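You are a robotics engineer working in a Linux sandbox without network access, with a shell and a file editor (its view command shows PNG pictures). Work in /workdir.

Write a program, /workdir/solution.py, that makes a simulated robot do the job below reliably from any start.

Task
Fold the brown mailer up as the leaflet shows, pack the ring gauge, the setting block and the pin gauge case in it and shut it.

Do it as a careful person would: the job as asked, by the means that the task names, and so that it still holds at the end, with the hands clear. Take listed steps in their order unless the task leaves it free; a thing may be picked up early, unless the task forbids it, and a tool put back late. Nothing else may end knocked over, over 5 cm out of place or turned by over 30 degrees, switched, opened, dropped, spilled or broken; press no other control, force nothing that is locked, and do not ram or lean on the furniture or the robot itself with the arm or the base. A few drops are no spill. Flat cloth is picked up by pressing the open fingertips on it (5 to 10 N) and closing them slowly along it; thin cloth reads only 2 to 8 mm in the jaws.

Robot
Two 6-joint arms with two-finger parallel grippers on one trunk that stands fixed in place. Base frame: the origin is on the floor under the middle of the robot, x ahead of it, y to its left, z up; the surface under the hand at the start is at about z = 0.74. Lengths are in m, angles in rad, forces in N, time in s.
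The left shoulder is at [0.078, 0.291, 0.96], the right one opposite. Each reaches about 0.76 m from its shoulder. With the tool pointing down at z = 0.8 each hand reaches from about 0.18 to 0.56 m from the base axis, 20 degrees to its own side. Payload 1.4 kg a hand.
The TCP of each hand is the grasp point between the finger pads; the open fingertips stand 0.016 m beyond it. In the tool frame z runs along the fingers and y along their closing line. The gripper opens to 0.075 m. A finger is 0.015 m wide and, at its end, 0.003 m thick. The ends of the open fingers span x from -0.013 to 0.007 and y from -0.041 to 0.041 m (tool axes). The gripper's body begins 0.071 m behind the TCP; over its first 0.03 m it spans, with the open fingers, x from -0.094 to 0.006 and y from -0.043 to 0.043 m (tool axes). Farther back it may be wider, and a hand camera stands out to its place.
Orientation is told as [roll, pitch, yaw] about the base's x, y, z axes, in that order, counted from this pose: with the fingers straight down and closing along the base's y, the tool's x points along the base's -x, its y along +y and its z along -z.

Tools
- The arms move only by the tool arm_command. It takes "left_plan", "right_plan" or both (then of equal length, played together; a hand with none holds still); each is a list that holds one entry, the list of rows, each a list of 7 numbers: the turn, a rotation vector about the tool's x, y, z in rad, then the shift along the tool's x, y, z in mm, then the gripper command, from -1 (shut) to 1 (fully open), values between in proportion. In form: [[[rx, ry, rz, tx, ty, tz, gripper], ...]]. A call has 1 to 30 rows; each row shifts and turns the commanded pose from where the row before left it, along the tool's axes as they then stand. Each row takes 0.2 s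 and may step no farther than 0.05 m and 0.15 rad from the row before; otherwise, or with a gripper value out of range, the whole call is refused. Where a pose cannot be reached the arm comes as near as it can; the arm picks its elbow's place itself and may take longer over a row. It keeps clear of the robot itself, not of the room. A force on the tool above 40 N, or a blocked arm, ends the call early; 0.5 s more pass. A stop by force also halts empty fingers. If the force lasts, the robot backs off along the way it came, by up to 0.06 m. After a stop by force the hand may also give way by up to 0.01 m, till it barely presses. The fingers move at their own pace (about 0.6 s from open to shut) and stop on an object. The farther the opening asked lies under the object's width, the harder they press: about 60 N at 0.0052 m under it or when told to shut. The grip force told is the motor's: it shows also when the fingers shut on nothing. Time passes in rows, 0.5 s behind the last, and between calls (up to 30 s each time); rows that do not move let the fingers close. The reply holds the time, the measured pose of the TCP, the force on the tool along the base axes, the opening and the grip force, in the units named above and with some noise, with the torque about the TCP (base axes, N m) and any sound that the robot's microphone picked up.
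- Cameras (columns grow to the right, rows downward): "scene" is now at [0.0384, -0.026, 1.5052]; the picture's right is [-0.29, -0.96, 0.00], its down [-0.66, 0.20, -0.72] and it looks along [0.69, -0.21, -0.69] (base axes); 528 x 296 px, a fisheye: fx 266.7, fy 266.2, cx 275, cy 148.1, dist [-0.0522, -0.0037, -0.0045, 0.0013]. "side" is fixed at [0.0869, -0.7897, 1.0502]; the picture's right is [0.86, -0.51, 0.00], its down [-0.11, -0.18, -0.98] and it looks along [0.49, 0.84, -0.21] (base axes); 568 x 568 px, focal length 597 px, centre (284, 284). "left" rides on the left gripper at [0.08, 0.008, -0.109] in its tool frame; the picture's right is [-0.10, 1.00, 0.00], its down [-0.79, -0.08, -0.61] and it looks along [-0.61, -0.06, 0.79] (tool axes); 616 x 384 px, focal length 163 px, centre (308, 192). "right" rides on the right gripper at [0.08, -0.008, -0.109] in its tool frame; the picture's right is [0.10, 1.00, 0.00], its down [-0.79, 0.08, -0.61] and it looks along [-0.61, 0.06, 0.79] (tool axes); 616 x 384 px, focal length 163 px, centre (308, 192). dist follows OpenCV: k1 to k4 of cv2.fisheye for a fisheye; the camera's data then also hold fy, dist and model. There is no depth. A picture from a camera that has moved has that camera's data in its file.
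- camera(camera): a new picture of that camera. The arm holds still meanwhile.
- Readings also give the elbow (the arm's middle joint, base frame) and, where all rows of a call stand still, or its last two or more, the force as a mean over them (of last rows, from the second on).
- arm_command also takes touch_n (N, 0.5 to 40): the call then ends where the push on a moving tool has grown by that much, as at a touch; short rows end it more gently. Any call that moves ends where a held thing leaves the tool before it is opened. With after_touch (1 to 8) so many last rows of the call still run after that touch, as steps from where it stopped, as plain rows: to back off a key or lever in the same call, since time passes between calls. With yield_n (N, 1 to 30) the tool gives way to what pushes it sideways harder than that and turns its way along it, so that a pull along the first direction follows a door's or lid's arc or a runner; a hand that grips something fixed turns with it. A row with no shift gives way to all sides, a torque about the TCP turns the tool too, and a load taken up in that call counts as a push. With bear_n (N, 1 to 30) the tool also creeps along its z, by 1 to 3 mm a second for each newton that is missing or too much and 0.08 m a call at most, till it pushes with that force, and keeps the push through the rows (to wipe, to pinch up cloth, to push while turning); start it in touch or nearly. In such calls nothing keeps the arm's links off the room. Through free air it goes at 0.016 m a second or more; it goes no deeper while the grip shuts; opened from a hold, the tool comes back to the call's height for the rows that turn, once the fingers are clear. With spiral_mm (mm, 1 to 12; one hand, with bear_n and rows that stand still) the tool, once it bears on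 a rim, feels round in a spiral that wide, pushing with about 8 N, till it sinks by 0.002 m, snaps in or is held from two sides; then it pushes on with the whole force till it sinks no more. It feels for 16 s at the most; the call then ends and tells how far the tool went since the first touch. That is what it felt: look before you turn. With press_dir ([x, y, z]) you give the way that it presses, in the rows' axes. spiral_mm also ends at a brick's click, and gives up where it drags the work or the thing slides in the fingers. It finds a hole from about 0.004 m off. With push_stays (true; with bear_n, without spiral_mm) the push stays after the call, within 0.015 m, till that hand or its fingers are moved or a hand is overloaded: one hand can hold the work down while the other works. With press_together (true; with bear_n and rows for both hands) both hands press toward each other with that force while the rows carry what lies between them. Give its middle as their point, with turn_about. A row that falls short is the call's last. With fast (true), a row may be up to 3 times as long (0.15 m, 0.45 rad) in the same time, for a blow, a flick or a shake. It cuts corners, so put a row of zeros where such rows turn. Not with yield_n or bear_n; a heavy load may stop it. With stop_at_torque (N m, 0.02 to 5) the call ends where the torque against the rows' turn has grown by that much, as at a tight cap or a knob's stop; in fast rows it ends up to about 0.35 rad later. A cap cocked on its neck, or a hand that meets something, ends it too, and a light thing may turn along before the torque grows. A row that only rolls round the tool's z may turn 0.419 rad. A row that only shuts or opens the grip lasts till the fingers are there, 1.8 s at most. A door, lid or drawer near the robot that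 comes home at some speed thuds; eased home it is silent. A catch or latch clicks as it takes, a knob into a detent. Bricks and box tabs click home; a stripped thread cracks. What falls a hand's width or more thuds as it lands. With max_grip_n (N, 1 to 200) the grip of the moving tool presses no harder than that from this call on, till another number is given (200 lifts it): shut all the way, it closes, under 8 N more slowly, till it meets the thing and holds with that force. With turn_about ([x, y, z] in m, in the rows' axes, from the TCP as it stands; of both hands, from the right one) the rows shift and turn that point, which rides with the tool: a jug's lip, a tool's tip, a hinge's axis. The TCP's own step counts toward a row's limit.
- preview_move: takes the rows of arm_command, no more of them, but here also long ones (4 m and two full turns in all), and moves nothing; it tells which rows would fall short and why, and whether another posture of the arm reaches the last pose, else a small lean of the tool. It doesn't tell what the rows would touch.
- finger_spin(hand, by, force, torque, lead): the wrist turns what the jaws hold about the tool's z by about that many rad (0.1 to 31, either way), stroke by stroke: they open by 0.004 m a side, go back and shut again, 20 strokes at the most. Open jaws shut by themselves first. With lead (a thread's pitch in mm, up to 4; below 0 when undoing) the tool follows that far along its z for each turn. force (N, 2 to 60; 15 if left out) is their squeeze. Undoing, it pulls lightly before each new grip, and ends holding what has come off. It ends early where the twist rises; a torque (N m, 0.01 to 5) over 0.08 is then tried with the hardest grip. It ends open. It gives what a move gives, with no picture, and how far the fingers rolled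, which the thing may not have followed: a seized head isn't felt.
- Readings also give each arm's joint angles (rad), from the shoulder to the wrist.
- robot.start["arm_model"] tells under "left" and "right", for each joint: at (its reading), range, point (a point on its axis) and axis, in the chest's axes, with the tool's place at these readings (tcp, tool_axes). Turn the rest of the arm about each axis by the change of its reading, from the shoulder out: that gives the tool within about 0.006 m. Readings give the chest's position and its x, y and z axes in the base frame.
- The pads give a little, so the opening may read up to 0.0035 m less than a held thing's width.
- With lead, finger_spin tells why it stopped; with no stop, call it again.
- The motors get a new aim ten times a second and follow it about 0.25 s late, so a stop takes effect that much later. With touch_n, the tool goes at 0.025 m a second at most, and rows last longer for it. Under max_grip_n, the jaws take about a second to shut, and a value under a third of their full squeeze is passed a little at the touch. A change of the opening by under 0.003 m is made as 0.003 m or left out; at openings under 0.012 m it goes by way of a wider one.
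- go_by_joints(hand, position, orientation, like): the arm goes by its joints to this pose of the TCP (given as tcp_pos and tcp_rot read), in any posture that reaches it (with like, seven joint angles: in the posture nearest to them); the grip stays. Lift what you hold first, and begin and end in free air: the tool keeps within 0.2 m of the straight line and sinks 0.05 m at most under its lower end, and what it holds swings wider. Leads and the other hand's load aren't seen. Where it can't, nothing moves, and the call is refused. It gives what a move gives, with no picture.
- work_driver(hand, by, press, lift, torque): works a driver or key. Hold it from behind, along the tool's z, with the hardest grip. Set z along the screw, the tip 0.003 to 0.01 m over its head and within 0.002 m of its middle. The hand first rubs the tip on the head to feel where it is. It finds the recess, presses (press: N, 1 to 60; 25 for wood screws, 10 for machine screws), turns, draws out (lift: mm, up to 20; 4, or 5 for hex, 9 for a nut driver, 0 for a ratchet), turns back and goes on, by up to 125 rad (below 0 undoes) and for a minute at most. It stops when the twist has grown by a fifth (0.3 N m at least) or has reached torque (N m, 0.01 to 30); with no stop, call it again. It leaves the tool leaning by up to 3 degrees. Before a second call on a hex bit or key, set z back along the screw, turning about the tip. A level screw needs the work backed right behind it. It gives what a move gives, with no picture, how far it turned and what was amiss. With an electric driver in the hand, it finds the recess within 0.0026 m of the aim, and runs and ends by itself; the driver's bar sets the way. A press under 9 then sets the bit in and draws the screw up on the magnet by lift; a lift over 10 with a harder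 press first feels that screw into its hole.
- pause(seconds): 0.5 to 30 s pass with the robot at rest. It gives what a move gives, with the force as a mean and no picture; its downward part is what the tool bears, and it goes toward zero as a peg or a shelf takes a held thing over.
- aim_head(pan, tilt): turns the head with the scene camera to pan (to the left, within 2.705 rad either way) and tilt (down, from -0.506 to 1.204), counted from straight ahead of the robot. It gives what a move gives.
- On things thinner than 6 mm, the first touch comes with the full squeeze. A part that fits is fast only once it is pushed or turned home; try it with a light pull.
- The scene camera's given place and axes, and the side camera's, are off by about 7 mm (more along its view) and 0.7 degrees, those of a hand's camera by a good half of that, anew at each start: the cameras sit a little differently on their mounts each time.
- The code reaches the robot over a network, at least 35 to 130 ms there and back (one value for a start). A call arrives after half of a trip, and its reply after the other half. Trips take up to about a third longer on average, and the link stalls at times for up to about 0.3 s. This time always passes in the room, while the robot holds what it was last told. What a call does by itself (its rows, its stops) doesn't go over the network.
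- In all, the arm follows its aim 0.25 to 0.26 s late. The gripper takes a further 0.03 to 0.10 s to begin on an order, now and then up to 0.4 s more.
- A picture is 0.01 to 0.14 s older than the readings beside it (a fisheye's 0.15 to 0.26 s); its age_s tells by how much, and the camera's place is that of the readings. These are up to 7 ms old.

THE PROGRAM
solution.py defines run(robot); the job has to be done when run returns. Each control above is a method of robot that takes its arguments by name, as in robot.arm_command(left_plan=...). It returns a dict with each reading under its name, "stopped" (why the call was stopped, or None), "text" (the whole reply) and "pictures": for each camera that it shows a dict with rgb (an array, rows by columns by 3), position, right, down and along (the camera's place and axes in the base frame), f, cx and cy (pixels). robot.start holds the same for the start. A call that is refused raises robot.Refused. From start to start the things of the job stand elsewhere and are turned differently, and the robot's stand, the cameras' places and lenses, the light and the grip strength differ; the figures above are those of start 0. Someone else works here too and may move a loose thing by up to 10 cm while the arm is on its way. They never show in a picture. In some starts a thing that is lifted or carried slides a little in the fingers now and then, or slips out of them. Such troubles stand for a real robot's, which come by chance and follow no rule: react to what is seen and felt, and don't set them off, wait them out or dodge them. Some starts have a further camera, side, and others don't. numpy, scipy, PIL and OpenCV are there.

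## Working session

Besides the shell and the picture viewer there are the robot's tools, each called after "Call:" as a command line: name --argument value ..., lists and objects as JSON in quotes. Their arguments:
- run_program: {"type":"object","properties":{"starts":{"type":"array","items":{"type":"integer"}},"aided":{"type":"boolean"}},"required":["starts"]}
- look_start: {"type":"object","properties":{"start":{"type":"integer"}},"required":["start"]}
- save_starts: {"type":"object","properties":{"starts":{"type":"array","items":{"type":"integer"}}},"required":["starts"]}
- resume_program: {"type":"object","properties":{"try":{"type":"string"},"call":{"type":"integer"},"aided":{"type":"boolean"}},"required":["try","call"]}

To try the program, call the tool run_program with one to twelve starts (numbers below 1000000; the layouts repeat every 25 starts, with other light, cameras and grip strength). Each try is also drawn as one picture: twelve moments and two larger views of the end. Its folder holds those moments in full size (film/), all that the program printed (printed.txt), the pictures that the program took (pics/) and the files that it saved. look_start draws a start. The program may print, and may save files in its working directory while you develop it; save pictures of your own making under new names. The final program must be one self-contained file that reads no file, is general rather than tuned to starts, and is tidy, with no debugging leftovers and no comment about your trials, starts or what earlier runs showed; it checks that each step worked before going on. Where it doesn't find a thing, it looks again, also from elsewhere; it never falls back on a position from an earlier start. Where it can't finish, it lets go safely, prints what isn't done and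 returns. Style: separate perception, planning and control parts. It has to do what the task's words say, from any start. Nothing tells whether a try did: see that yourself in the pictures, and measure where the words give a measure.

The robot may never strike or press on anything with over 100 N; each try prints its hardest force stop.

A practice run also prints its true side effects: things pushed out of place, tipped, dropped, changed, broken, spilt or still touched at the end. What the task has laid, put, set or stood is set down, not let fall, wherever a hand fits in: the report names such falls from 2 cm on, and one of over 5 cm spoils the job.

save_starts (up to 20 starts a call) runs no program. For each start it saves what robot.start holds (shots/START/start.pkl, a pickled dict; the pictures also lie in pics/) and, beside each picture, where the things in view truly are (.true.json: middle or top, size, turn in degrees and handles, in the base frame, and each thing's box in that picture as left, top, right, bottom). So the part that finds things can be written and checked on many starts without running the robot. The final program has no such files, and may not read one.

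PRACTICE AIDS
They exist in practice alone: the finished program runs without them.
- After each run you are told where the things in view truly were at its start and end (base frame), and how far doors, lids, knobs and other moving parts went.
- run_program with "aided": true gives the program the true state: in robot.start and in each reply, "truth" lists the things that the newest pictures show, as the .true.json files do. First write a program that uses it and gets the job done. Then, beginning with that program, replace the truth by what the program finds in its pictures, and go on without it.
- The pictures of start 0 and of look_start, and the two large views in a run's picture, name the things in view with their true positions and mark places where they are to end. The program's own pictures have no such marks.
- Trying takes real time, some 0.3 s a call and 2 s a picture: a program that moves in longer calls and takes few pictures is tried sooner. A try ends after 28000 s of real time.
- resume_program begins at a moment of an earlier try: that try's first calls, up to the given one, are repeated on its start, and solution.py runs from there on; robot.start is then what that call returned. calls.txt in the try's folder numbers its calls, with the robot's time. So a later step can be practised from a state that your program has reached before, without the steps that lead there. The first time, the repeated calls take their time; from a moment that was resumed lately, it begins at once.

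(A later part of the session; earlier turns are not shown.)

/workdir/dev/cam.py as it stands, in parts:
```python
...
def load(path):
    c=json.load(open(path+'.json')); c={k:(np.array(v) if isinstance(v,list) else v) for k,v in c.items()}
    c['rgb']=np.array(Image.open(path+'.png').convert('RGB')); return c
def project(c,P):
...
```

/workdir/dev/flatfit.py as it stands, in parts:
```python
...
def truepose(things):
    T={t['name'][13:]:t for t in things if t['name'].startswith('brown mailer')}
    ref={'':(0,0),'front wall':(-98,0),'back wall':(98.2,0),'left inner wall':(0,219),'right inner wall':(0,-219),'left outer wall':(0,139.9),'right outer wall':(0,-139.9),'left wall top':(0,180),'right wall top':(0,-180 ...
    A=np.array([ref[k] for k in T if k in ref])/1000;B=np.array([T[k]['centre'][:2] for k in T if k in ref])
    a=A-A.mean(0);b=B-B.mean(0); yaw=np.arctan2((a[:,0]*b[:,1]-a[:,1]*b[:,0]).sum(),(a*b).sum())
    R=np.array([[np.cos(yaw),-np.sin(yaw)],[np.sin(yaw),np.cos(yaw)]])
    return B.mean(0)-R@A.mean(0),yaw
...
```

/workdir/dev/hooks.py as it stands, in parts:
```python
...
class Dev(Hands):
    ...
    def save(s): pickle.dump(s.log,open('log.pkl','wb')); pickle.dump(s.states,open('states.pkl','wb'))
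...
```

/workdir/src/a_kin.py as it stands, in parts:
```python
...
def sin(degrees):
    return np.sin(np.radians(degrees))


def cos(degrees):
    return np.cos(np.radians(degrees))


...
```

```bash
cd /workdir/dev; for f in cam.py flatfit.py calfit.py layouts.py tabmap.py; do echo "=== $f"; cat $f; done; python3 layouts.py | head -40
```

```text
=== cam.py
import numpy as np, json, cv2
from PIL import Image
def load(path):
    c=json.load(open(path+'.json')); c={k:(np.array(v) if isinstance(v,list) else v) for k,v in c.items()}
    c['rgb']=np.array(Image.open(path+'.png').convert('RGB')); return c
def project(c,P):
    P=np.asarray(P,float)-c['position']
    x,y,z=P@c['right'],P@c['down'],P@c['along']
    if c.get('model')=='fisheye':
        r=np.hypot(x,y)+1e-12; th=np.arctan2(r,z); k=c['dist']; t2=th*th
        d=th*(1+t2*(k[0]+t2*(k[1]+t2*(k[2]+t2*k[3]))))
        return np.stack([c['cx']+c['f']*d*x/r,c['cy']+c['fy']*d*y/r],-1)
    z=np.maximum(z,1e-4)
    return np.stack([c['cx']+c['f']*x/z,c['cy']+c['f']*y/z],-1)
def rectify(c,origin,yaw,xr,yr,res=0.001,z=0.743):
    xs=np.arange(xr[1],xr[0],-res); ys=np.arange(yr[1],yr[0],-res)
    X,Y=np.meshgrid(xs,ys,indexing='ij')
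    P=np.stack([origin[0]+np.cos(yaw)*X-np.sin(yaw)*Y,origin[1]+np.sin(yaw)*X+np.cos(yaw)*Y,z+0*X],-1)
    uv=project(c,P).astype(np.float32)-0.5
    return cv2.remap(c['rgb'],uv[...,0],uv[...,1],cv2.INTER_CUBIC)
=== flatfit.py
import numpy as np, cv2, pickle
from scipy.spatial.transform import Rotation as Rot
from scipy.ndimage import map_coordinates
from scipy.optimize import least_squares
from cam import *
HALF=np.array([(-134.5,10),(-134.5,100),(-131.5,136),(-117,159.5),(-67,159.5),(-63.5,156),(-63,161),(-63,178),(-59.5,179),(-59.5,183),(-55.5,254),(55.5,254),(59.5,183),(59.5,179),(63,178),(63,161),(63.5,156),(67,159.5),(117,159.5),(131.5,136),(134.5,100),(136.5,100),(140,111),(148,124),(165,142),(189,157.5),(223,157.5),(246,93),(253.5,92),(253.5,88),(303,88),(316,83),(321,70),(321,0)],float)/1000
def outline(H): return np.vstack([H,H[-2::-1]*[1,-1]])
def samples(poly,ds=0.005,closed=False):
    P=[];N=[]
    for a,b in zip(poly[:-1],poly[1:]):
        L=np.linalg.norm(b-a)
        if L<0.012: continue
        n=int(L/ds); t=(b-a)/L
        for u in (np.arange(n)+0.5)/n:
            if min(u,1-u)*L<0.002: continue
            P.append(a+(b-a)*u);N.append([-t[1],t[0]])
    return np.array(P),np.array(N)
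def brown(rgb):
    f=cv2.GaussianBlur(rgb.astype(np.float32),(0,0),0.6)+8
    return np.log(f[...,0]/f[...,1])+0.3*np.log(f[...,1]/f[...,2])
def moved(c,x):
    d=dict(c); R=Rot.from_rotvec(x[3:]).as_matrix()
    d['position']=c['position']+x[:3]
    for k in ['right','down','along']: d[k]=R@c[k]
    return d
def fit(c,origin,yaw,H=HALF,z=0.7428):
    P,N=samples(outline(H)); Rm=Rot.from_euler('z',yaw).as_matrix()
    P=np.c_[P,0*P[:,0]]@Rm.T+[origin[0],origin[1],z]; N=np.c_[N,0*N[:,0]]@Rm.T
    B=brown(c['rgb']); G=c['rgb'].astype(np.float32).mean(2); x=np.zeros(6); h,w=B.shape
    T=np.cross(N,[0,0,1])
    for rng_ in [25,18,12,8,5,3,3]:
        d=moved(c,x); uv=project(d,P); t=project(d,P+T*1e-3)-uv; t/=np.linalg.norm(t,axis=1)[:,None]+1e-12; n=np.c_[-t[:,1],t[:,0]]
        n*=np.sign(((project(d,P+N*1e-3)-uv)*n).sum(1))[:,None]
        s=np.arange(-rng_-2,rng_+2.01,0.5); S=uv[:,None]+n[:,None]*s[None,:,None]
        co=[S[...,1]-0.5,S[...,0]-0.5]
        v=map_coordinates(B,co,order=1,cval=np.nan); g=map_coordinates(G,co,order=1,cval=0)
        e=np.nan_to_num(v[:,:-6]-v[:,6:]); e[(g[:,6:]<0.5*g[:,:-6])]=0
        k=e.argmax(1); ii=np.arange(len(k)); ok=(e[ii,k]>0.12)&(k>0)&(k<e.shape[1]-1)&((P-d['position'])@d['along']>0.02)
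        k=np.clip(k,1,e.shape[1]-2); a,b,cc=e[ii,k-1],e[ii,k],e[ii,k+1]
        off=s[3:-3][k]+0.5*np.clip(0.5*(a-cc)/(a-2*b+cc-1e-9),-1,1)
        Q=(uv+n*off[:,None])[ok]
        if ok.sum()<20: return None
        r=least_squares(lambda x:np.r_[((project(moved(c,x),P[ok])-Q)*n[ok]).sum(1),x[:3]*30,x[3:]*5],x,loss='cauchy',f_scale=max(0.5,rng_/5),x_scale=[.01]*3+[.03]*3)
        x=r.x
    res=r.fun[:-6]
    return x,ok.sum(),np.median(np.abs(res))
def truepose(things):
    T={t['name'][13:]:t for t in things if t['name'].startswith('brown mailer')}
    ref={'':(0,0),'front wall':(-98,0),'back wall':(98.2,0),'left inner wall':(0,219),'right inner wall':(0,-219),'left outer wall':(0,139.9),'right outer wall':(0,-139.9),'left wall top':(0,180),'right wall top':(0,-180),'left front ear':(-96.7,127.6),'right front ear':(-96.7,-127.6),'left back ear':(96.6,127.7),'right back ear':(96.6,-127.7)}
    A=np.array([ref[k] for k in T if k in ref])/1000;B=np.array([T[k]['centre'][:2] for k in T if k in ref])
    a=A-A.mean(0);b=B-B.mean(0); yaw=np.arctan2((a[:,0]*b[:,1]-a[:,1]*b[:,0]).sum(),(a*b).sum())
    R=np.array([[np.cos(yaw),-np.sin(yaw)],[np.sin(yaw),np.cos(yaw)]])
    return B.mean(0)-R@A.mean(0),yaw
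if __name__=='__main__':
    import sys
    acc=[]
    for run in ['005_start2','005_start3']:
        L=pickle.load(open(f'../runs/{run}/log.pkl','rb')); pics=[l for l in L if l['kind']=='pic']
        th=pics[0]['truth']; o,yaw=truepose(th['things'] if isinstance(th,dict) else th); out=[]
        for l in pics:
            r=fit(l['pic'],o,yaw)
            if r is None: print('none'); continue
            x,n,res=r; out.append((l,x,n,res))
            if len(sys.argv)>1: print(l['cam'],(x[:3]*1000).round(1),np.degrees(x[3:]).round(1),n,round(res,2))
            if l['cam']!='scene' and res<0.6:
                d=moved(l['pic'],x); im=rectify(d,o,yaw,(-0.15,0.34),(-0.27,0.27),0.0005,0.7428)[:980,:1080].astype(np.float32)
                wimg=dict(d); hh,ww=d['rgb'].shape[:2]; U,V=np.meshgrid(np.arange(ww),np.arange(hh)); ray=d['along']+((U-308)/163)[...,None]*d['right']+((V-192)/163)[...,None]*d['down']
                wimg['rgb']=((np.maximum(-ray[...,2],0)**3/(d['position'][2]-0.74)**2)**2*cv2.erode((d['rgb'].mean(2)>75).astype(np.uint8),np.ones((5,5)))).astype(np.float32)
                wt=np.maximum(rectify(wimg,o,yaw,(-0.15,0.34),(-0.27,0.27),0.0005,0.7428)[:980,:1080],0); acc.append((im,wt))
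        pickle.dump((o,yaw,out),open(f'fit_{run}.pkl','wb'))
    M=sum(a*w[...,None] for a,w in acc)/(sum(w for a,w in acc)[...,None]+1e-9); np.save('mean.npy',M)
    M=np.ascontiguousarray(M.clip(0,255).astype(np.uint8))
    for p in outline(HALF): cv2.circle(M,(int(round((0.27-p[1])*2000)),int(round((0.34-p[0])*2000))),2,(255,0,0),-1)
    Image.fromarray(M).save('/tmp/a.png')
=== calfit.py
from flatfit import *
from kin import *
import sys
def campose(c): return c['position'],np.c_[c['right'],c['down'],c['along']]
def gravity(h,q):
    # rough joint torques from point masses
    s=SIDE[h]
    def pts(q):
        p,R=fk(h,q); z1=0.264*np.cos(q[1]); z2=z1+L2*np.cos(q[1]+q[2]-A2); z3=z2+L3*np.cos(q[1]+q[2]+q[3])
        return 9.81*(1.4*z1/2+1.0*(z1+z2)/2+0.47*z2+0.4*z3+0.75*(p+R@[-0.04,0,-0.1])[2])
    return np.array([(pts(q+1e-4*e)-pts(q))/1e-4 for e in np.eye(6)])
for run in sys.argv[1:]:
    o,yaw,out=pickle.load(open(f'fit_{run}.pkl','rb'))
    for h in SIDE:
        D=[]
        for l,x,n,res in out:
            if l['cam']!=h or res>0.5: continue
            r=l['reply']; p,R=np.array(r[h+'_tcp_pos']),rot(r[h+'_tcp_rot']); q=ik(h,p,R)[0]; qc=ik(h,*l['cmd'][h])[0]
            cp,cR=campose(l['pic']); tp,tR=campose(moved(l['pic'],x))
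            D.append((q,qc,R.T@(cp-p),R.T@cR,tp,tR,gravity(h,q)))
        mp=np.mean([d[2] for d in D],0); mR=Rot.from_matrix([d[3] for d in D]).mean().as_matrix()
        def resid(x,mode):
            E=[]
            for q,qc,_,_,tp,tR,g in D:
                dq=x[:6].copy()
                if mode>=1: dq-=x[12:18]*g
                if mode>=2: dq-=x[18:24]*np.tanh((qc-q)/0.003)
                if mode>=3: dq-=x[24:30]*np.tanh(g/0.05)
                p,R=fk(h,q+dq); cp=p+R@(mp+x[6:9]); cR=R@Rot.from_rotvec(x[9:12]).as_matrix()@mR
                # error at fingertip and in angle
                tip=cR.T@(p-cp); E.append(np.r_[(tp+tR@tip-p)*1000,np.degrees(Rot.from_matrix(tR@cR.T).as_rotvec())*3])
            return np.array(E)
        print(run,h,len(D),mp.round(4),'raw',resid(np.zeros(30),0).mean(0).round(1),resid(np.zeros(30),0).std(0).round(1))
        for mode in range(4):
            r=least_squares(lambda x:np.r_[resid(x,mode).ravel(),x[:6]/0.05,x[6:9]/0.004,x[9:12]/0.008,x[12:]/0.05],np.zeros(30),loss='soft_l1',f_scale=1.5)
            x=r.x; print('  ',mode,resid(x,mode).std(0).round(2),'off',np.degrees(x[:6]).round(1),'mnt',(x[6:9]*1000).round(1),np.degrees(x[9:12]).round(1),*[np.degrees(x[12+6*i:18+6*i]).round(2) for i in range(mode)])
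        G=np.array([d[6] for d in D]); E=np.array([d[0]-d[1] for d in D]); print('   track mean',np.degrees(E.mean(0)).round(2),'std',np.degrees(E.std(0)).round(2),'max',np.degrees(abs(E).max(0)).round(2),'grav',G.mean(0).round(1),G.std(0).round(1))
=== layouts.py
import json,glob,numpy as np,pickle
from flatfit import *
def layout(k):
    T={}
    for f in glob.glob(f'/workdir/shots/{k}/pics/*.true.json'):
        for t in json.load(open(f))['things']: T[t['name']]=t
    o,yaw=truepose(list(T.values()))
    return o,yaw,T
if __name__=='__main__':
  ims=[]
  for k in range(25):
    o,yaw,T=layout(k); R=np.array([[np.cos(yaw),-np.sin(yaw)],[np.sin(yaw),np.cos(yaw)]])
    s='%2d (%.3f %.3f) %4.0f '%(k,*o,np.degrees(yaw))
    for n in ['ring gauge','setting block','pin gauge case']:
        if n in T: s+=' %s %s'%(n[:4],(R.T@(np.array(T[n]['centre'][:2])-o)*1000).round().astype(int))
    print(s,[n for n in T if not n.startswith('brown') and n not in['ring gauge','setting block','pin gauge case']])
    c=load(f'/workdir/shots/{k}/pics/000_scene')
    im=rectify(c,(0,0),0,(0.1,0.95),(-0.65,0.65),0.0035,0.741).copy()
    P=outline(HALF)@R.T+o
    cv2.polylines(im,[np.c_[(0.65-P[:,1])/0.0035,(0.95-P[:,0])/0.0035].astype(np.int32)],True,(255,0,0))
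    for n in ['ring gauge','setting block','pin gauge case']:
        if n in T: p=T[n]['centre']; cv2.circle(im,(int((0.65-p[1])/0.0035),int((0.95-p[0])/0.0035)),8,(255,255,0))
    cv2.putText(im,str(k),(5,20),0,0.7,(0,255,0),2)
    ims.append(im)
  W=np.vstack([np.hstack(ims[i:i+5]) for i in range(0,25,5)]); Image.fromarray(W).save('/tmp/a.png')
=== tabmap.py
import pickle,glob,numpy as np,cv2
from cam import *
ims=[]
for k in [0,1,2,5,7,11,13,14,17,18,19,24]:
    L=pickle.load(open(f'../runs/075_start{k}/log.pkl','rb')); c=L[0]['pic']
    im=rectify(c,(0,0),0,(0.0,1.05),(-0.9,0.8),0.0036,0.741).copy()
    for x in (0.2,0.4,0.6,0.8): cv2.line(im,(0,int((1.05-x)/0.0036)),(600,int((1.05-x)/0.0036)),(255,255,0),1)
    for y in (-0.6,0,0.4,0.6): cv2.line(im,(int((0.8-y)/0.0036),0),(int((0.8-y)/0.0036),400),(255,255,0),1)
    cv2.putText(im,str(k),(5,20),0,0.7,(0,255,0),2); ims.append(im)
Image.fromarray(np.vstack([np.hstack(ims[i:i+4]) for i in range(0,12,4)])).save('/tmp/a.png')
 0 (0.406 -0.030)   22  ring [245 282] sett [ 69 349] pin  [  98 -335] []
 1 (0.306 0.000)  -18  ring [-21 337] sett [110 290] pin  [ 106 -290] []
 2 (0.390 0.031)    2  ring [349 325] sett [154 238] pin  [ 107 -412] []
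 3 (0.349 -0.005)   -8  ring [ 85 359] sett [132 184] pin  [ 184 -379] []
 4 (0.376 -0.002)    8  ring [-79 275] sett [116 383] pin  [  11 -430] []
 5 (0.328 -0.159)   17  ring [ 16 305] sett [314 269] pin  [-149 -302] []
 6 (0.417 0.023)  -13  ring [  1 326] sett [137 180] pin  [  90 -532] []
 7 (0.375 -0.025)   11  ring [142 346] sett [327 193] pin  [ 187 -353] []
 8 (0.291 0.031)  -21  ring [110 260] sett [ 62 407] pin  [ 282 -235] []
 9 (0.318 0.057)   -6  ring [ -6 290] sett [185 193] pin  [ 219 -332] []
10 (0.293 0.013)  -14  ring [150 176] sett [104 283] pin  [  91 -413] []
11 (0.269 -0.123)    9  ring [ 67 317] sett [322 322] pin  [ 151 -299] []
12 (0.433 0.038)   -1  ring [172 204] sett [-111  333] pin  [ -22 -402] []
13 (0.347 -0.122)   31  ring [213 274] sett [340 120] pin  [  31 -291] []
14 (0.433 0.025)   -6  ring [155 313] sett [204 246] pin  [ 322 -161] []
15 (0.351 -0.077)   -7  ring [106 371] sett [148 218] pin  [ 240 -269] []
16 (0.319 -0.098)    7  ring [251 358] sett [298 169] pin  [ 169 -276] []
17 (0.283 -0.013)  -24  ring [ 76 282] sett [112 224] pin  [ 375 -334] []
18 (0.253 0.026)   -6  ring [176 201] sett [104 254] pin  [ 229 -380] []
19 (0.288 -0.125)   -4  ring [181 228] sett [124 344] pin  [ 186 -459] []
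20 (0.426 -0.046)   -1  ring [114 489] sett [ 33 371] pin  [  79 -334] []
21 (0.297 0.047)   -4  ring [-48 330] sett [195 392] pin  [ 185 -294] []
22 (0.369 0.027)    3  ring [310 291] sett [-97 227] pin  [ 124 -451] []
23 (0.363 -0.085)   26  ring [124 332] sett [265 246] pin  [-167 -251] []
24 (0.438 -0.043)  -32  ring [ 34 334] sett [-157  385] pin  [ 306 -353] []
```

View /workdir/start0/pics/000_scene.png

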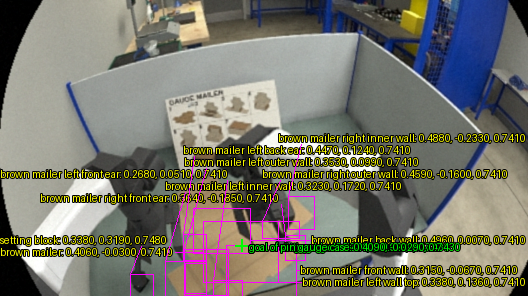

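```bash
cd /workdir/dev; cat > /tmp/v.py <<'E'
import pickle,numpy as np,cv2
from PIL import Image
ims=[]
for k in [0,1,2,5,7,11,13,14,17,18,19,24]:
    L=pickle.load(open(f'/workdir/runs/075_start{k}/log.pkl','rb')); im=L[0]['pic']['rgb'].copy(); cv2.putText(im,str(k),(5,20),0,0.7,(0,255,0),2); ims.append(im)
    c=L[0]['pic']; print(k,im.shape,c['position'],c['f'],c['cx'],c['cy'])
Image.fromarray(np.vstack([np.hstack(ims[i:i+3]) for i in range(0,12,3)])).save('/tmp/a.png')
E
python3 /tmp/v.py; ls /workdir/runs/075_start0 /workdir/runs/075_start0/pics | head -60; ls /workdir/pics
```

```text
0 (296, 528, 3) [ 2.100e-02 -1.000e-04  1.479e+00] 266.7 275.0 148.1
1 (296, 528, 3) [2.0900e-02 1.0000e-04 1.4789e+00] 266.7 275.0 148.1
2 (296, 528, 3) [ 0.0209 -0.      1.4788] 266.7 275.0 148.1
5 (296, 528, 3) [ 0.0205 -0.0015  1.4788] 266.7 275.0 148.1
7 (296, 528, 3) [0.0208 0.     1.4789] 266.7 275.0 148.1
11 (296, 528, 3) [ 0.0208 -0.      1.479 ] 266.7 275.0 148.1
13 (296, 528, 3) [ 0.0209 -0.      1.479 ] 266.7 275.0 148.1
14 (296, 528, 3) [2.100e-02 1.000e-04 1.479e+00] 266.7 275.0 148.1
17 (296, 528, 3) [ 2.0800e-02 -2.0000e-04  1.4788e+00] 266.7 275.0 148.1
18 (296, 528, 3) [ 0.0208 -0.      1.4789] 266.7 275.0 148.1
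19 (296, 528, 3) [ 2.0700e-02 -1.0000e-03  1.4789e+00] 266.7 275.0 148.1
24 (296, 528, 3) [ 0.0209 -0.      1.4789] 266.7 275.0 148.1
/workdir/runs/075_start0:
calls.txt
film
film.png
log.pkl
log.txt
pics
printed.txt
solution.py
states.pkl

/workdir/runs/075_start0/pics:
000_left.json
000_left.png
000_right.json
000_right.png
000_scene.json
000_scene.png
000_side.json
000_side.png
003_scene.json
003_scene.png
005_left.json
005_left.png
007_left.json
007_left.png
010_left.json
010_left.png
012_left.json
012_left.png
015_left.json
015_left.png
017_left.json
017_left.png
019_left.json
019_left.png
022_left.json
022_left.png
024_left.json
024_left.png
028_right.json
028_right.png
030_right.json
030_right.png
033_right.json
033_right.png
035_right.json
035_right.png
038_right.json
038_right.png
040_right.json
040_right.png
042_right.json
042_right.png
045_right.json
045_right.png
047_right.json
047_right.png
```

View /tmp/a.png

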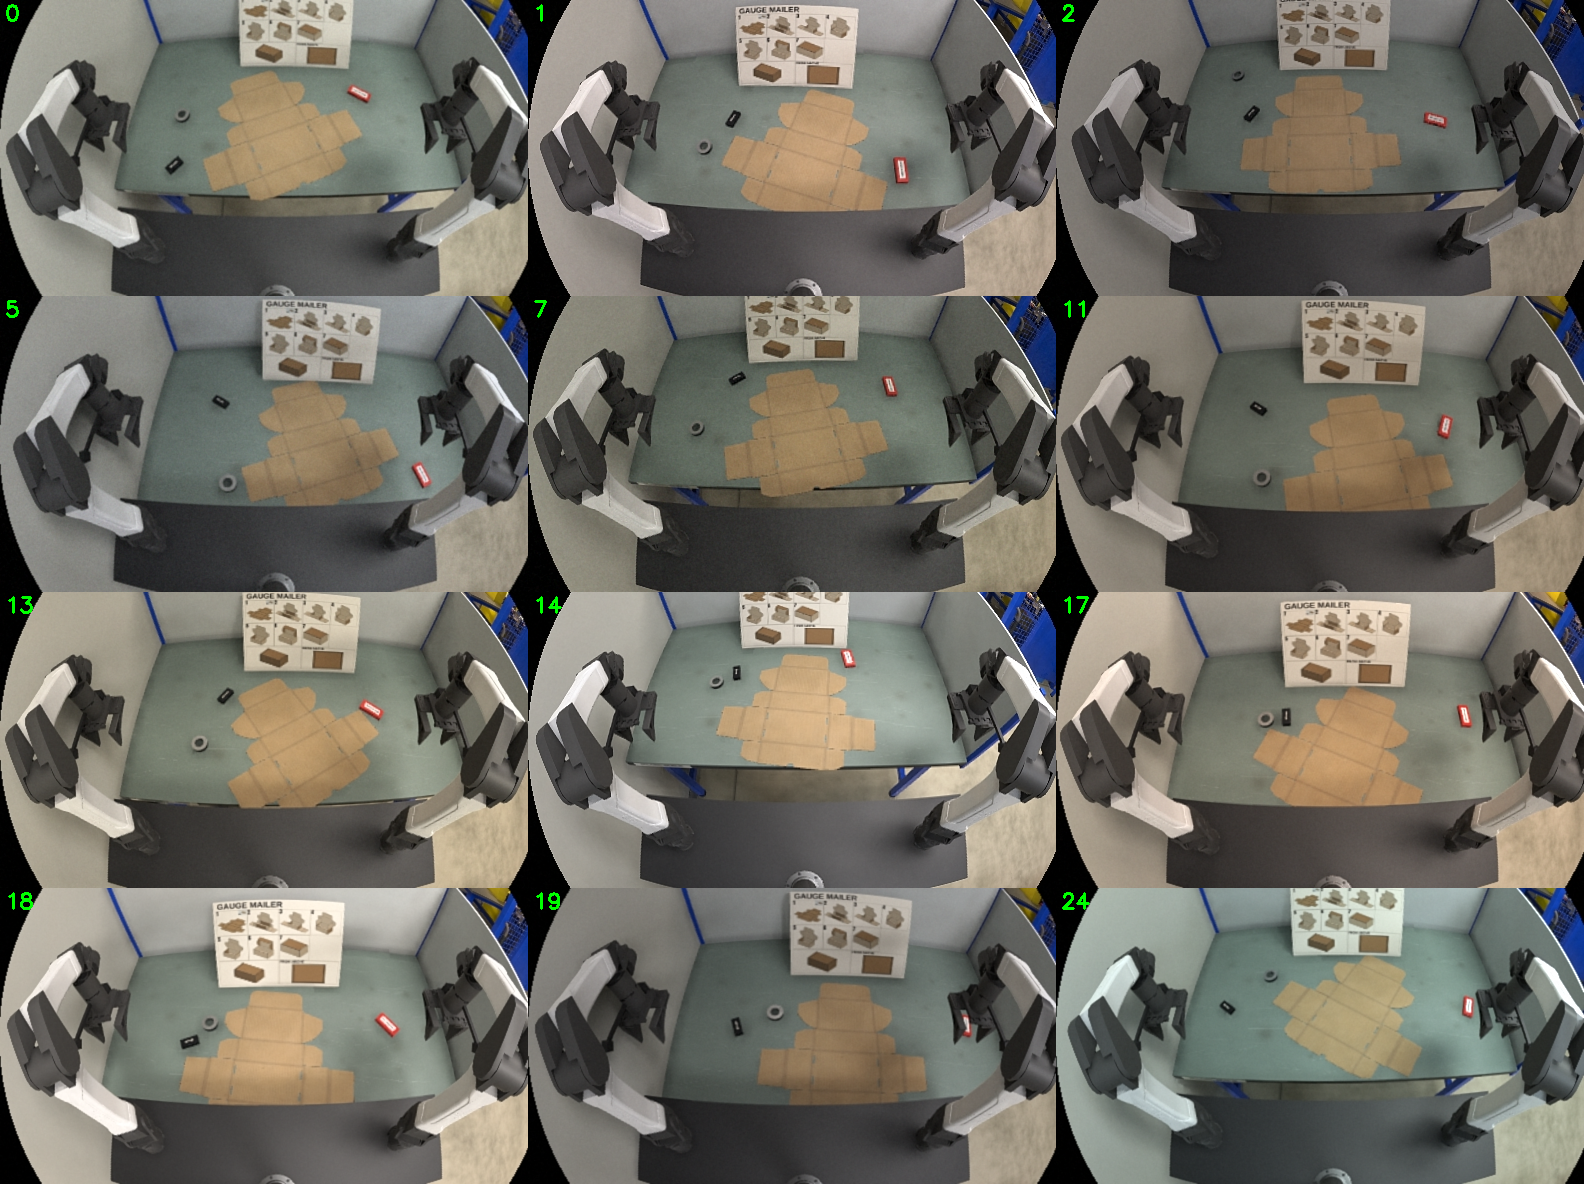

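```bash
cd /workdir/dev; cat > /tmp/v.py <<'E'
import pickle,numpy as np,cv2
from PIL import Image
ims=[]
for k in [0,1,2,5,7,11,13,14,17,18,19]:
    L=pickle.load(open(f'/workdir/runs/075_start{k}/log.pkl','rb'))
    pos={}
    for l in L:
        tr=l['truth']; tr=tr['things'] if isinstance(tr,dict) else tr
        for t in tr:
            if t['name'] in('brown mailer','ring gauge','setting block','pin gauge case'): pos.setdefault(t['name'],[]).append(t['centre'][:2])
    print(k,{n:(np.ptp(np.array(v),axis=0)*1000).round().tolist() for n,v in pos.items()})
L=pickle.load(open(f'/workdir/runs/075_start18/log.pkl','rb'))
ims=[cv2.resize(l['pic']['rgb'],None,fx=0.75,fy=0.75,interpolation=cv2.INTER_AREA) for l in L[1:10]]
Image.fromarray(np.vstack([np.hstack(ims[i:i+3]) for i in range(0,9,3)])).save('/tmp/a.png')
print(L[1]['pic'].keys(), L[1]['reply'].keys())
E
python3 /tmp/v.py
```

```text
0 {'brown mailer': [0.0, 0.0], 'ring gauge': [0.0, 0.0], 'setting block': [0.0, 0.0], 'pin gauge case': [0.0, 0.0]}
1 {'brown mailer': [0.0, 0.0], 'ring gauge': [0.0, 0.0], 'setting block': [0.0, 0.0], 'pin gauge case': [0.0, 0.0]}
2 {'brown mailer': [0.0, 0.0], 'ring gauge': [0.0, 0.0], 'setting block': [0.0, 0.0], 'pin gauge case': [0.0, 0.0]}
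5 {'brown mailer': [0.0, 0.0], 'ring gauge': [0.0, 0.0], 'setting block': [0.0, 0.0], 'pin gauge case': [0.0, 0.0]}
7 {'brown mailer': [0.0, 0.0], 'ring gauge': [0.0, 0.0], 'setting block': [0.0, 0.0], 'pin gauge case': [0.0, 0.0]}
11 {'brown mailer': [0.0, 0.0], 'ring gauge': [0.0, 0.0], 'setting block': [0.0, 0.0], 'pin gauge case': [0.0, 0.0]}
13 {'brown mailer': [0.0, 0.0], 'ring gauge': [0.0, 0.0], 'setting block': [0.0, 0.0], 'pin gauge case': [0.0, 0.0]}
14 {'brown mailer': [0.0, 0.0], 'ring gauge': [0.0, 0.0], 'setting block': [0.0, 0.0], 'pin gauge case': [0.0, 0.0]}
17 {'brown mailer': [0.0, 0.0], 'ring gauge': [0.0, 0.0], 'setting block': [0.0, 0.0], 'pin gauge case': [0.0, 0.0]}
18 {'brown mailer': [0.0, 0.0], 'ring gauge': [0.0, 0.0], 'setting block': [0.0, 0.0], 'pin gauge case': [0.0, 0.0]}
19 {'brown mailer': [0.0, 0.0], 'ring gauge': [0.0, 0.0], 'setting block': [0.0, 0.0], 'pin gauge case': [0.0, 0.0]}
dict_keys(['position', 'right', 'down', 'along', 'f', 'cx', 'cy', 'age_s', 'rgb']) dict_keys(['stopped', 'text', 'time', 'left_tcp_pos', 'left_tcp_rot', 'left_wrist_force', 'left_ft_torque', 'left_width', 'left_grip_force', 'left_joint angles', 'left_elbow', 'right_tcp_pos', 'right_tcp_rot', 'right_wrist_force', 'right_ft_torque', 'right_width', 'right_grip_force', 'right_joint angles', 'right_elbow', "left joints allow a turn about the tool's z of", 'chest position', 'chest axes', 'head pan, tilt', 'truth'])
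```

View /tmp/a.png

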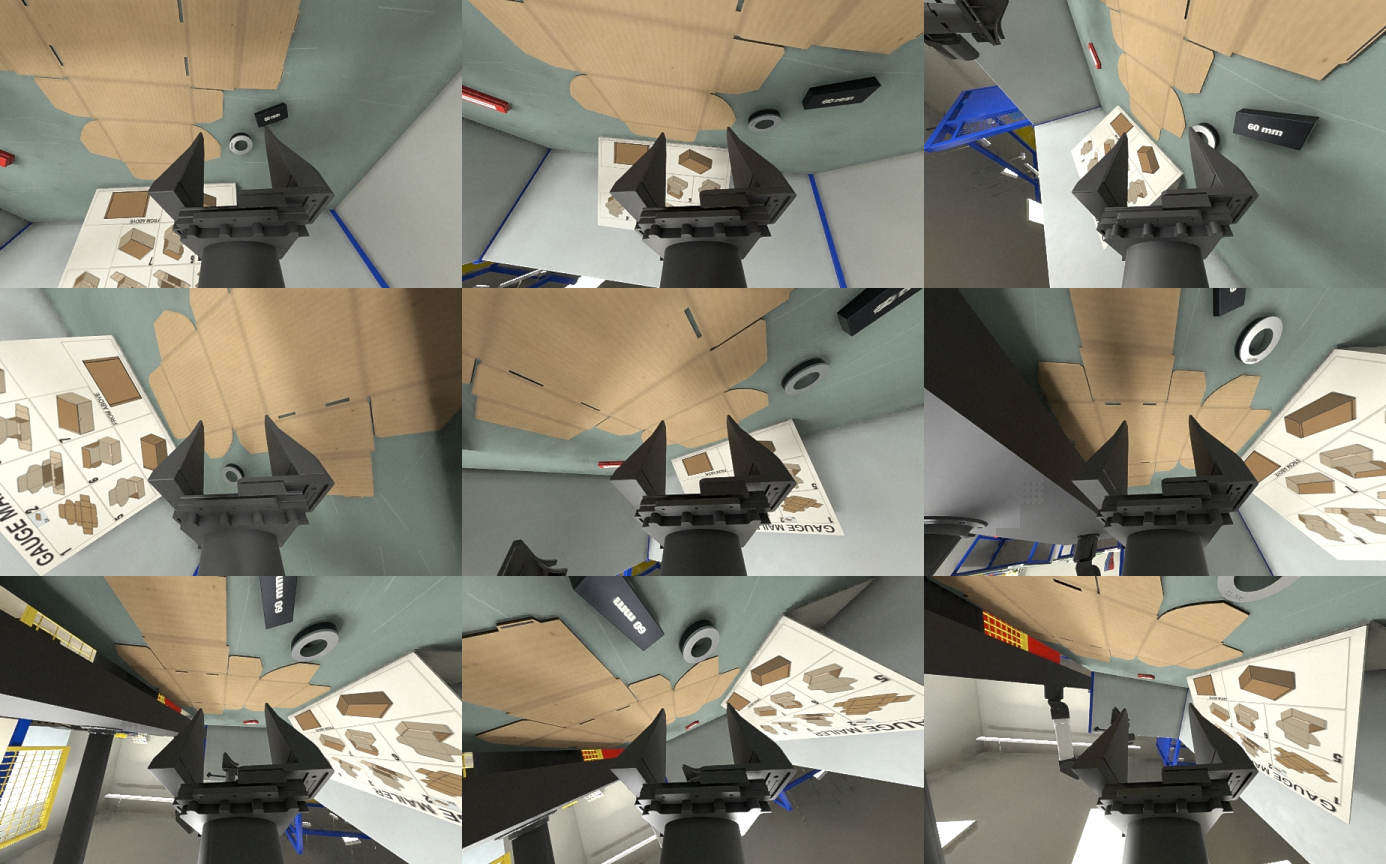

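```bash
cd /workdir/dev; cat > /tmp/v.py <<'E'
import pickle,numpy as np,cv2,glob
from PIL import Image
from cam import *
L=pickle.load(open(f'/workdir/runs/075_start18/log.pkl','rb'))
best=[]
for l in L[1:]:
    c=l['pic']; 
    a=np.radians(18)
    S,Y=np.meshgrid(np.arange(0.33,-0.02,-0.0006),np.arange(0.25,-0.27,-0.0006),indexing='ij')
    P=np.stack([0.59+S*np.sin(a),Y,0.74+S*np.cos(a)],-1); uv=project(c,P).astype(np.float32)
    best.append(cv2.remap(c['rgb'],uv[...,0],uv[...,1],cv2.INTER_CUBIC))
Image.fromarray(np.hstack([best[5],best[14]])).save('/tmp/a.png')
E
python3 /tmp/v.py
```

```text
Traceback (most recent call last):
  File "/tmp/v.py", line 3, in <module>
    from cam import *
ModuleNotFoundError: No module named 'cam'
```

View /tmp/a.png

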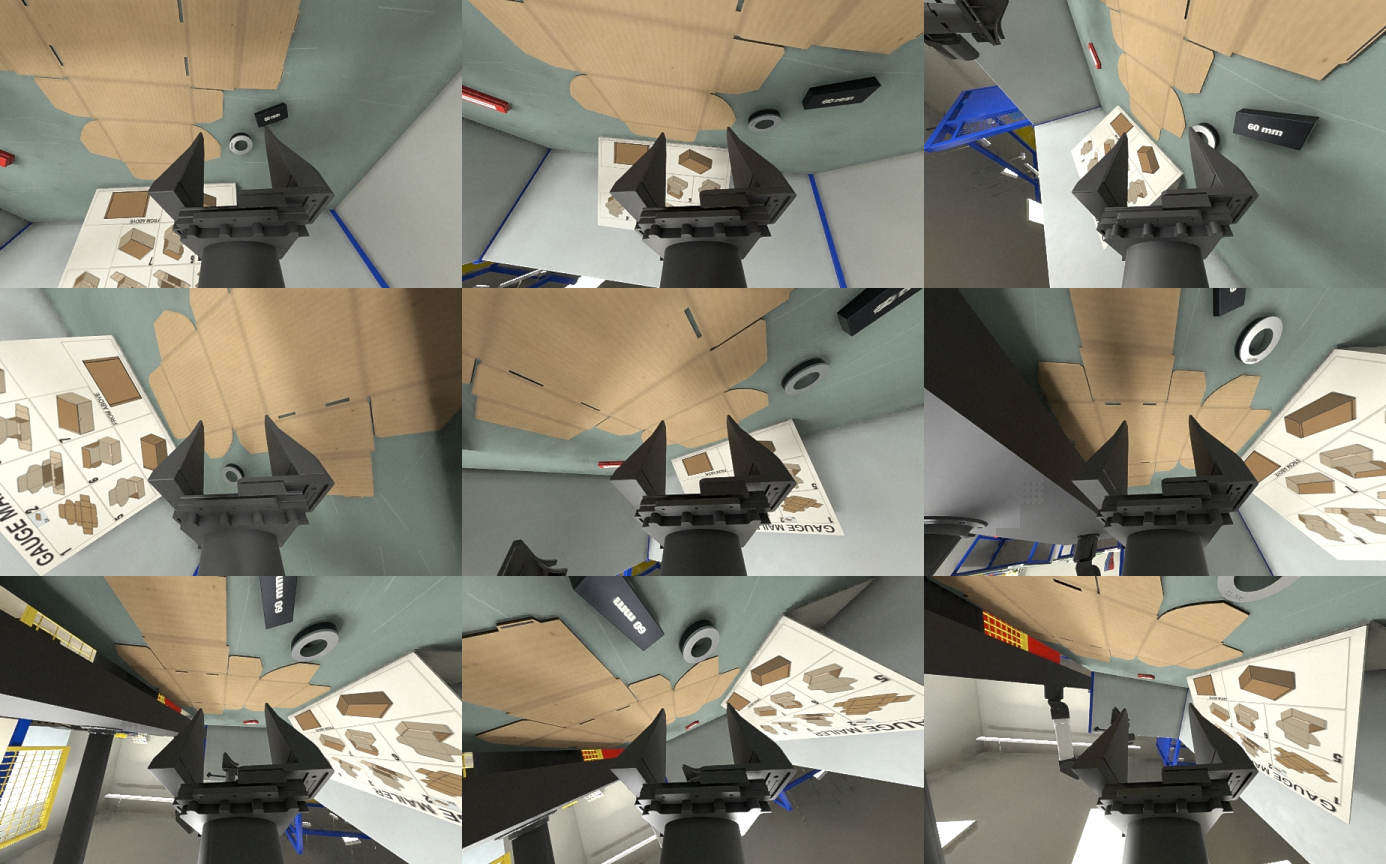

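```bash
cd /workdir/dev; PYTHONPATH=. python3 /tmp/v.py && python3 -c "
from PIL import Image; im=Image.open('/tmp/a.png'); im.resize((im.width*2//3,im.height*2//3)).save('/tmp/b.png')"
```

```text
Traceback (most recent call last):
  File "/tmp/v.py", line 1, in <module>
    import pickle,numpy as np,cv2,glob
ModuleNotFoundError: No module named 'cv2'
```

```bash
cd /workdir/dev; cat > py.sh <<'E'
#!/bin/bash
cd /workdir/dev; PYTHONPATH=/workdir/dev:$PYTHONPATH python3 "$@"
E
chmod +x py.sh; ./py.sh /tmp/v.py && python3 -c "
from PIL import Image; im=Image.open('/tmp/a.png'); im.resize((im.width*2//3,im.height*2//3)).save('/tmp/b.png')" && echo ok
```

```text
ok
```

View /tmp/b.png

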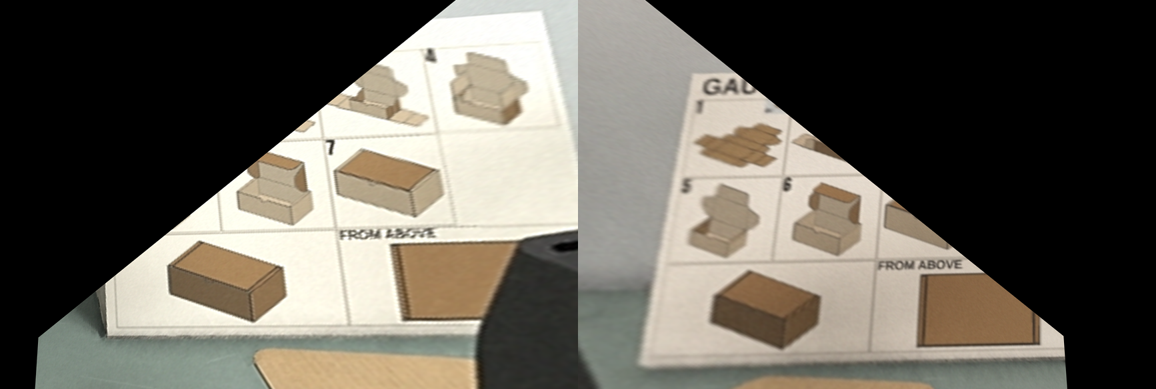

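```bash
cd /workdir/dev; cat > /tmp/v.py <<'E'
import pickle,numpy as np,cv2
from flatfit import *
def feat(px): px=px.astype(float)+4; return np.c_[np.log(px[:,0]/px[:,1]),np.log(px[:,1]/px[:,2]),px.mean(1)]
def samp(c,P):
    uv=project(c,P); h,w=c['rgb'].shape[:2]; ok=(uv[:,0]>1)&(uv[:,0]<w-1)&(uv[:,1]>1)&(uv[:,1]<h-1)&((P-c['position'])@c['along']>0.03)
    return c['rgb'][uv[ok,1].astype(int),uv[ok,0].astype(int)]
for k in [0,1,2,5,7,11,13,14,18,19]:
    L=pickle.load(open(f'/workdir/runs/075_start{k}/log.pkl','rb')); th=L[0]['truth']; th=th['things'] if isinstance(th,dict) else th
    T={}
    for l in L[::-1]:
        for t in (l['truth']['things'] if isinstance(l['truth'],dict) else l['truth']): T[t['name']]=t
    o,yaw=truepose(list(T.values())); R=Rot.from_euler('z',yaw).as_matrix()
    g=lambda x,y,z:np.array([(a,b,z) for a in np.linspace(*x,12) for b in np.linspace(*y,12)])/1000@R.T+[*o,0.74]
    s='%2d '%k
    for i in (0,1,2,6,10,11):
        c=L[i]['pic']; f=lambda P:'%.2f %.2f %3.0f'%tuple(np.median(feat(samp(c,P)),0))
        s+='|%s %s / %s '%(L[i]['cam'][0],f(g((-20,120),(-80,80),3)),f(np.vstack([g((90,280),(190,300),0),g((90,280),(-300,-190),0)])))
    print(s)
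    c=L[0]['pic']; s='      '
    for n,r in (('ring gauge',20),('setting block',9),('pin gauge case',16)):
        if n in T: P=np.array([(r*np.cos(a),r*np.sin(a),0) for a in np.arange(20)*.314])/1000+[*T[n]['centre'][:2],0.756]; s+=n[:4]+' %.2f %.2f %3.0f '%tuple(np.median(feat(samp(c,P)),0))
    print(s)
print(T['ring gauge'],T['setting block'],T['pin gauge case'])
E
./py.sh /tmp/v.py
```

```text
 0 |s 0.16 0.29 152 / -0.10 0.08 123 |l 0.17 0.27 180 / -0.07 0.06 111 |l 0.17 0.28 160 / -0.08 0.07 124 |l 0.17 0.28 164 / -0.07 0.07 135 |r 0.18 0.32 142 / -0.08 0.10 130 |r 0.19 0.33 116 / -0.08 0.11 114 
      ring -0.03 0.05 118 sett -0.02 0.05  74 pin  0.26 0.05 173 
 1 |s 0.20 0.27 162 / -0.05 0.06 131 |l 0.11 0.21 167 / -0.14 0.01 138 |l 0.11 0.21 188 / -0.14 0.01 146 |l 0.11 0.21 187 / -0.12 0.01 145 |r 0.14 0.27 144 / -0.11 0.05 135 |r 0.14 0.27 131 / -0.12 0.05 140 
      ring 0.01 0.03 114 sett 0.04 0.00  53 pin  0.40 0.04 148 
 2 |s 0.19 0.26 118 / -0.06 0.05 100 |l 0.19 0.25 170 / -0.06 0.06 135 |l 0.19 0.26 161 / -0.06 0.05 137 |l 0.19 0.26 155 / 0.02 0.08  41 |r 0.19 0.27 135 / -0.06 0.05 126 |r 0.20 0.27 103 / -0.07 0.04 110 
      ring -0.05 0.05  80 sett -0.02 0.04  69 pin  0.11 0.03 123 
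 5 |s 0.16 0.27 129 / -0.10 0.05 118 |l 0.18 0.31 110 / -0.09 0.08 109 |l 0.17 0.30 126 / -0.09 0.08 112 |l 0.17 0.30 124 / -0.03 0.08 108 |r 0.16 0.28 127 / -0.11 0.06 134 |r 0.16 0.29 125 / -0.12 0.06 118 
      ring -0.02 0.02  96 sett -0.02 0.00  58 pin  0.20 -0.00 194 
 7 |s 0.17 0.33 132 / -0.08 0.10 107 |l 0.19 0.35 125 / -0.06 0.13  93 |l 0.19 0.35 119 / -0.07 0.13  96 |l 0.19 0.35 124 / 0.03 0.14  30 |r 0.20 0.33 125 / -0.08 0.11 119 |r 0.21 0.33 111 / -0.08 0.11 110 
      ring -0.07 0.10  89 sett -0.09 0.07  22 pin  0.07 0.09 112 
11 |s 0.21 0.33 119 / -0.04 0.11 106 |l 0.18 0.31 162 / -0.07 0.09 145 |l 0.18 0.31 153 / -0.08 0.09 127 |l 0.18 0.31 179 / -0.02 0.10  93 |r 0.13 0.29 132 / -0.13 0.06 129 |r 0.13 0.29 124 / -0.13 0.06 122 
      ring 0.04 0.07 106 sett 0.03 0.08  57 pin  0.42 0.06 152 
13 |s 0.19 0.34 154 / -0.05 0.12 127 |l 0.20 0.31 147 / -0.05 0.09 108 |l 0.19 0.30 168 / -0.06 0.10 131 |l 0.19 0.30 162 / -0.04 0.10 122 |r 0.21 0.32 136 / -0.05 0.09 129 |r 0.21 0.32 132 / -0.05 0.10 120 
      ring -0.04 0.12 124 sett -0.01 0.11  44 pin  0.11 0.11 141 
14 |s 0.17 0.27 180 / -0.07 0.06 154 |l 0.20 0.30 162 / -0.05 0.10 135 |l 0.20 0.30 185 / -0.05 0.10 148 |l 0.20 0.30 177 / 0.05 0.11  44 |r 0.16 0.29 147 / -0.09 0.07 141 |r 0.16 0.28 153 / -0.09 0.06 144 
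      ring -0.05 0.07  74 sett 0.00 0.00  37 pin  0.27 0.03 216 
18 |s 0.19 0.29 168 / -0.06 0.08 136 |l 0.16 0.28 165 / -0.09 0.07 129 |l 0.16 0.28 165 / -0.10 0.07 128 |l 0.16 0.28 173 / -0.06 0.09 149 |r 0.20 0.29 154 / -0.06 0.07 140 |r 0.19 0.29 146 / -0.06 0.07 139 
      ring -0.02 0.07 133 sett -0.01 0.07 120 pin  0.36 0.05 195 
19 |s 0.19 0.28 116 / -0.08 0.06 109 |l 0.18 0.25 111 / -0.10 0.02 106 |l 0.17 0.25 139 / -0.09 0.03 114 |l 0.17 0.25 122 / -0.06 0.03  72 |r 0.13 0.24 132 / -0.15 0.01 127 |r 0.12 0.23 149 / -0.16 0.01 143 
      ring 0.01 0.03 125 sett 0.00 0.04  40 pin  0.04 0.02  81 
{'name': 'ring gauge', 'centre': [0.483, 0.092, 0.748], 'size': [0.052, 0.052, 0.016], 'yaw': 23.0, 'tilt': 0, 'foot_top_z': [0.74, 0.756]} {'name': 'setting block', 'centre': [0.433, 0.211, 0.748], 'size': [0.06, 0.028, 0.016], 'yaw': 20.0, 'tilt': 0, 'foot_top_z': [0.74, 0.756]} {'name': 'pin gauge case', 'centre': [0.445, -0.594, 0.748], 'size': [0.085, 0.04, 0.016], 'yaw': -13.0, 'tilt': 0, 'foot_top_z': [0.74, 0.756]}
```

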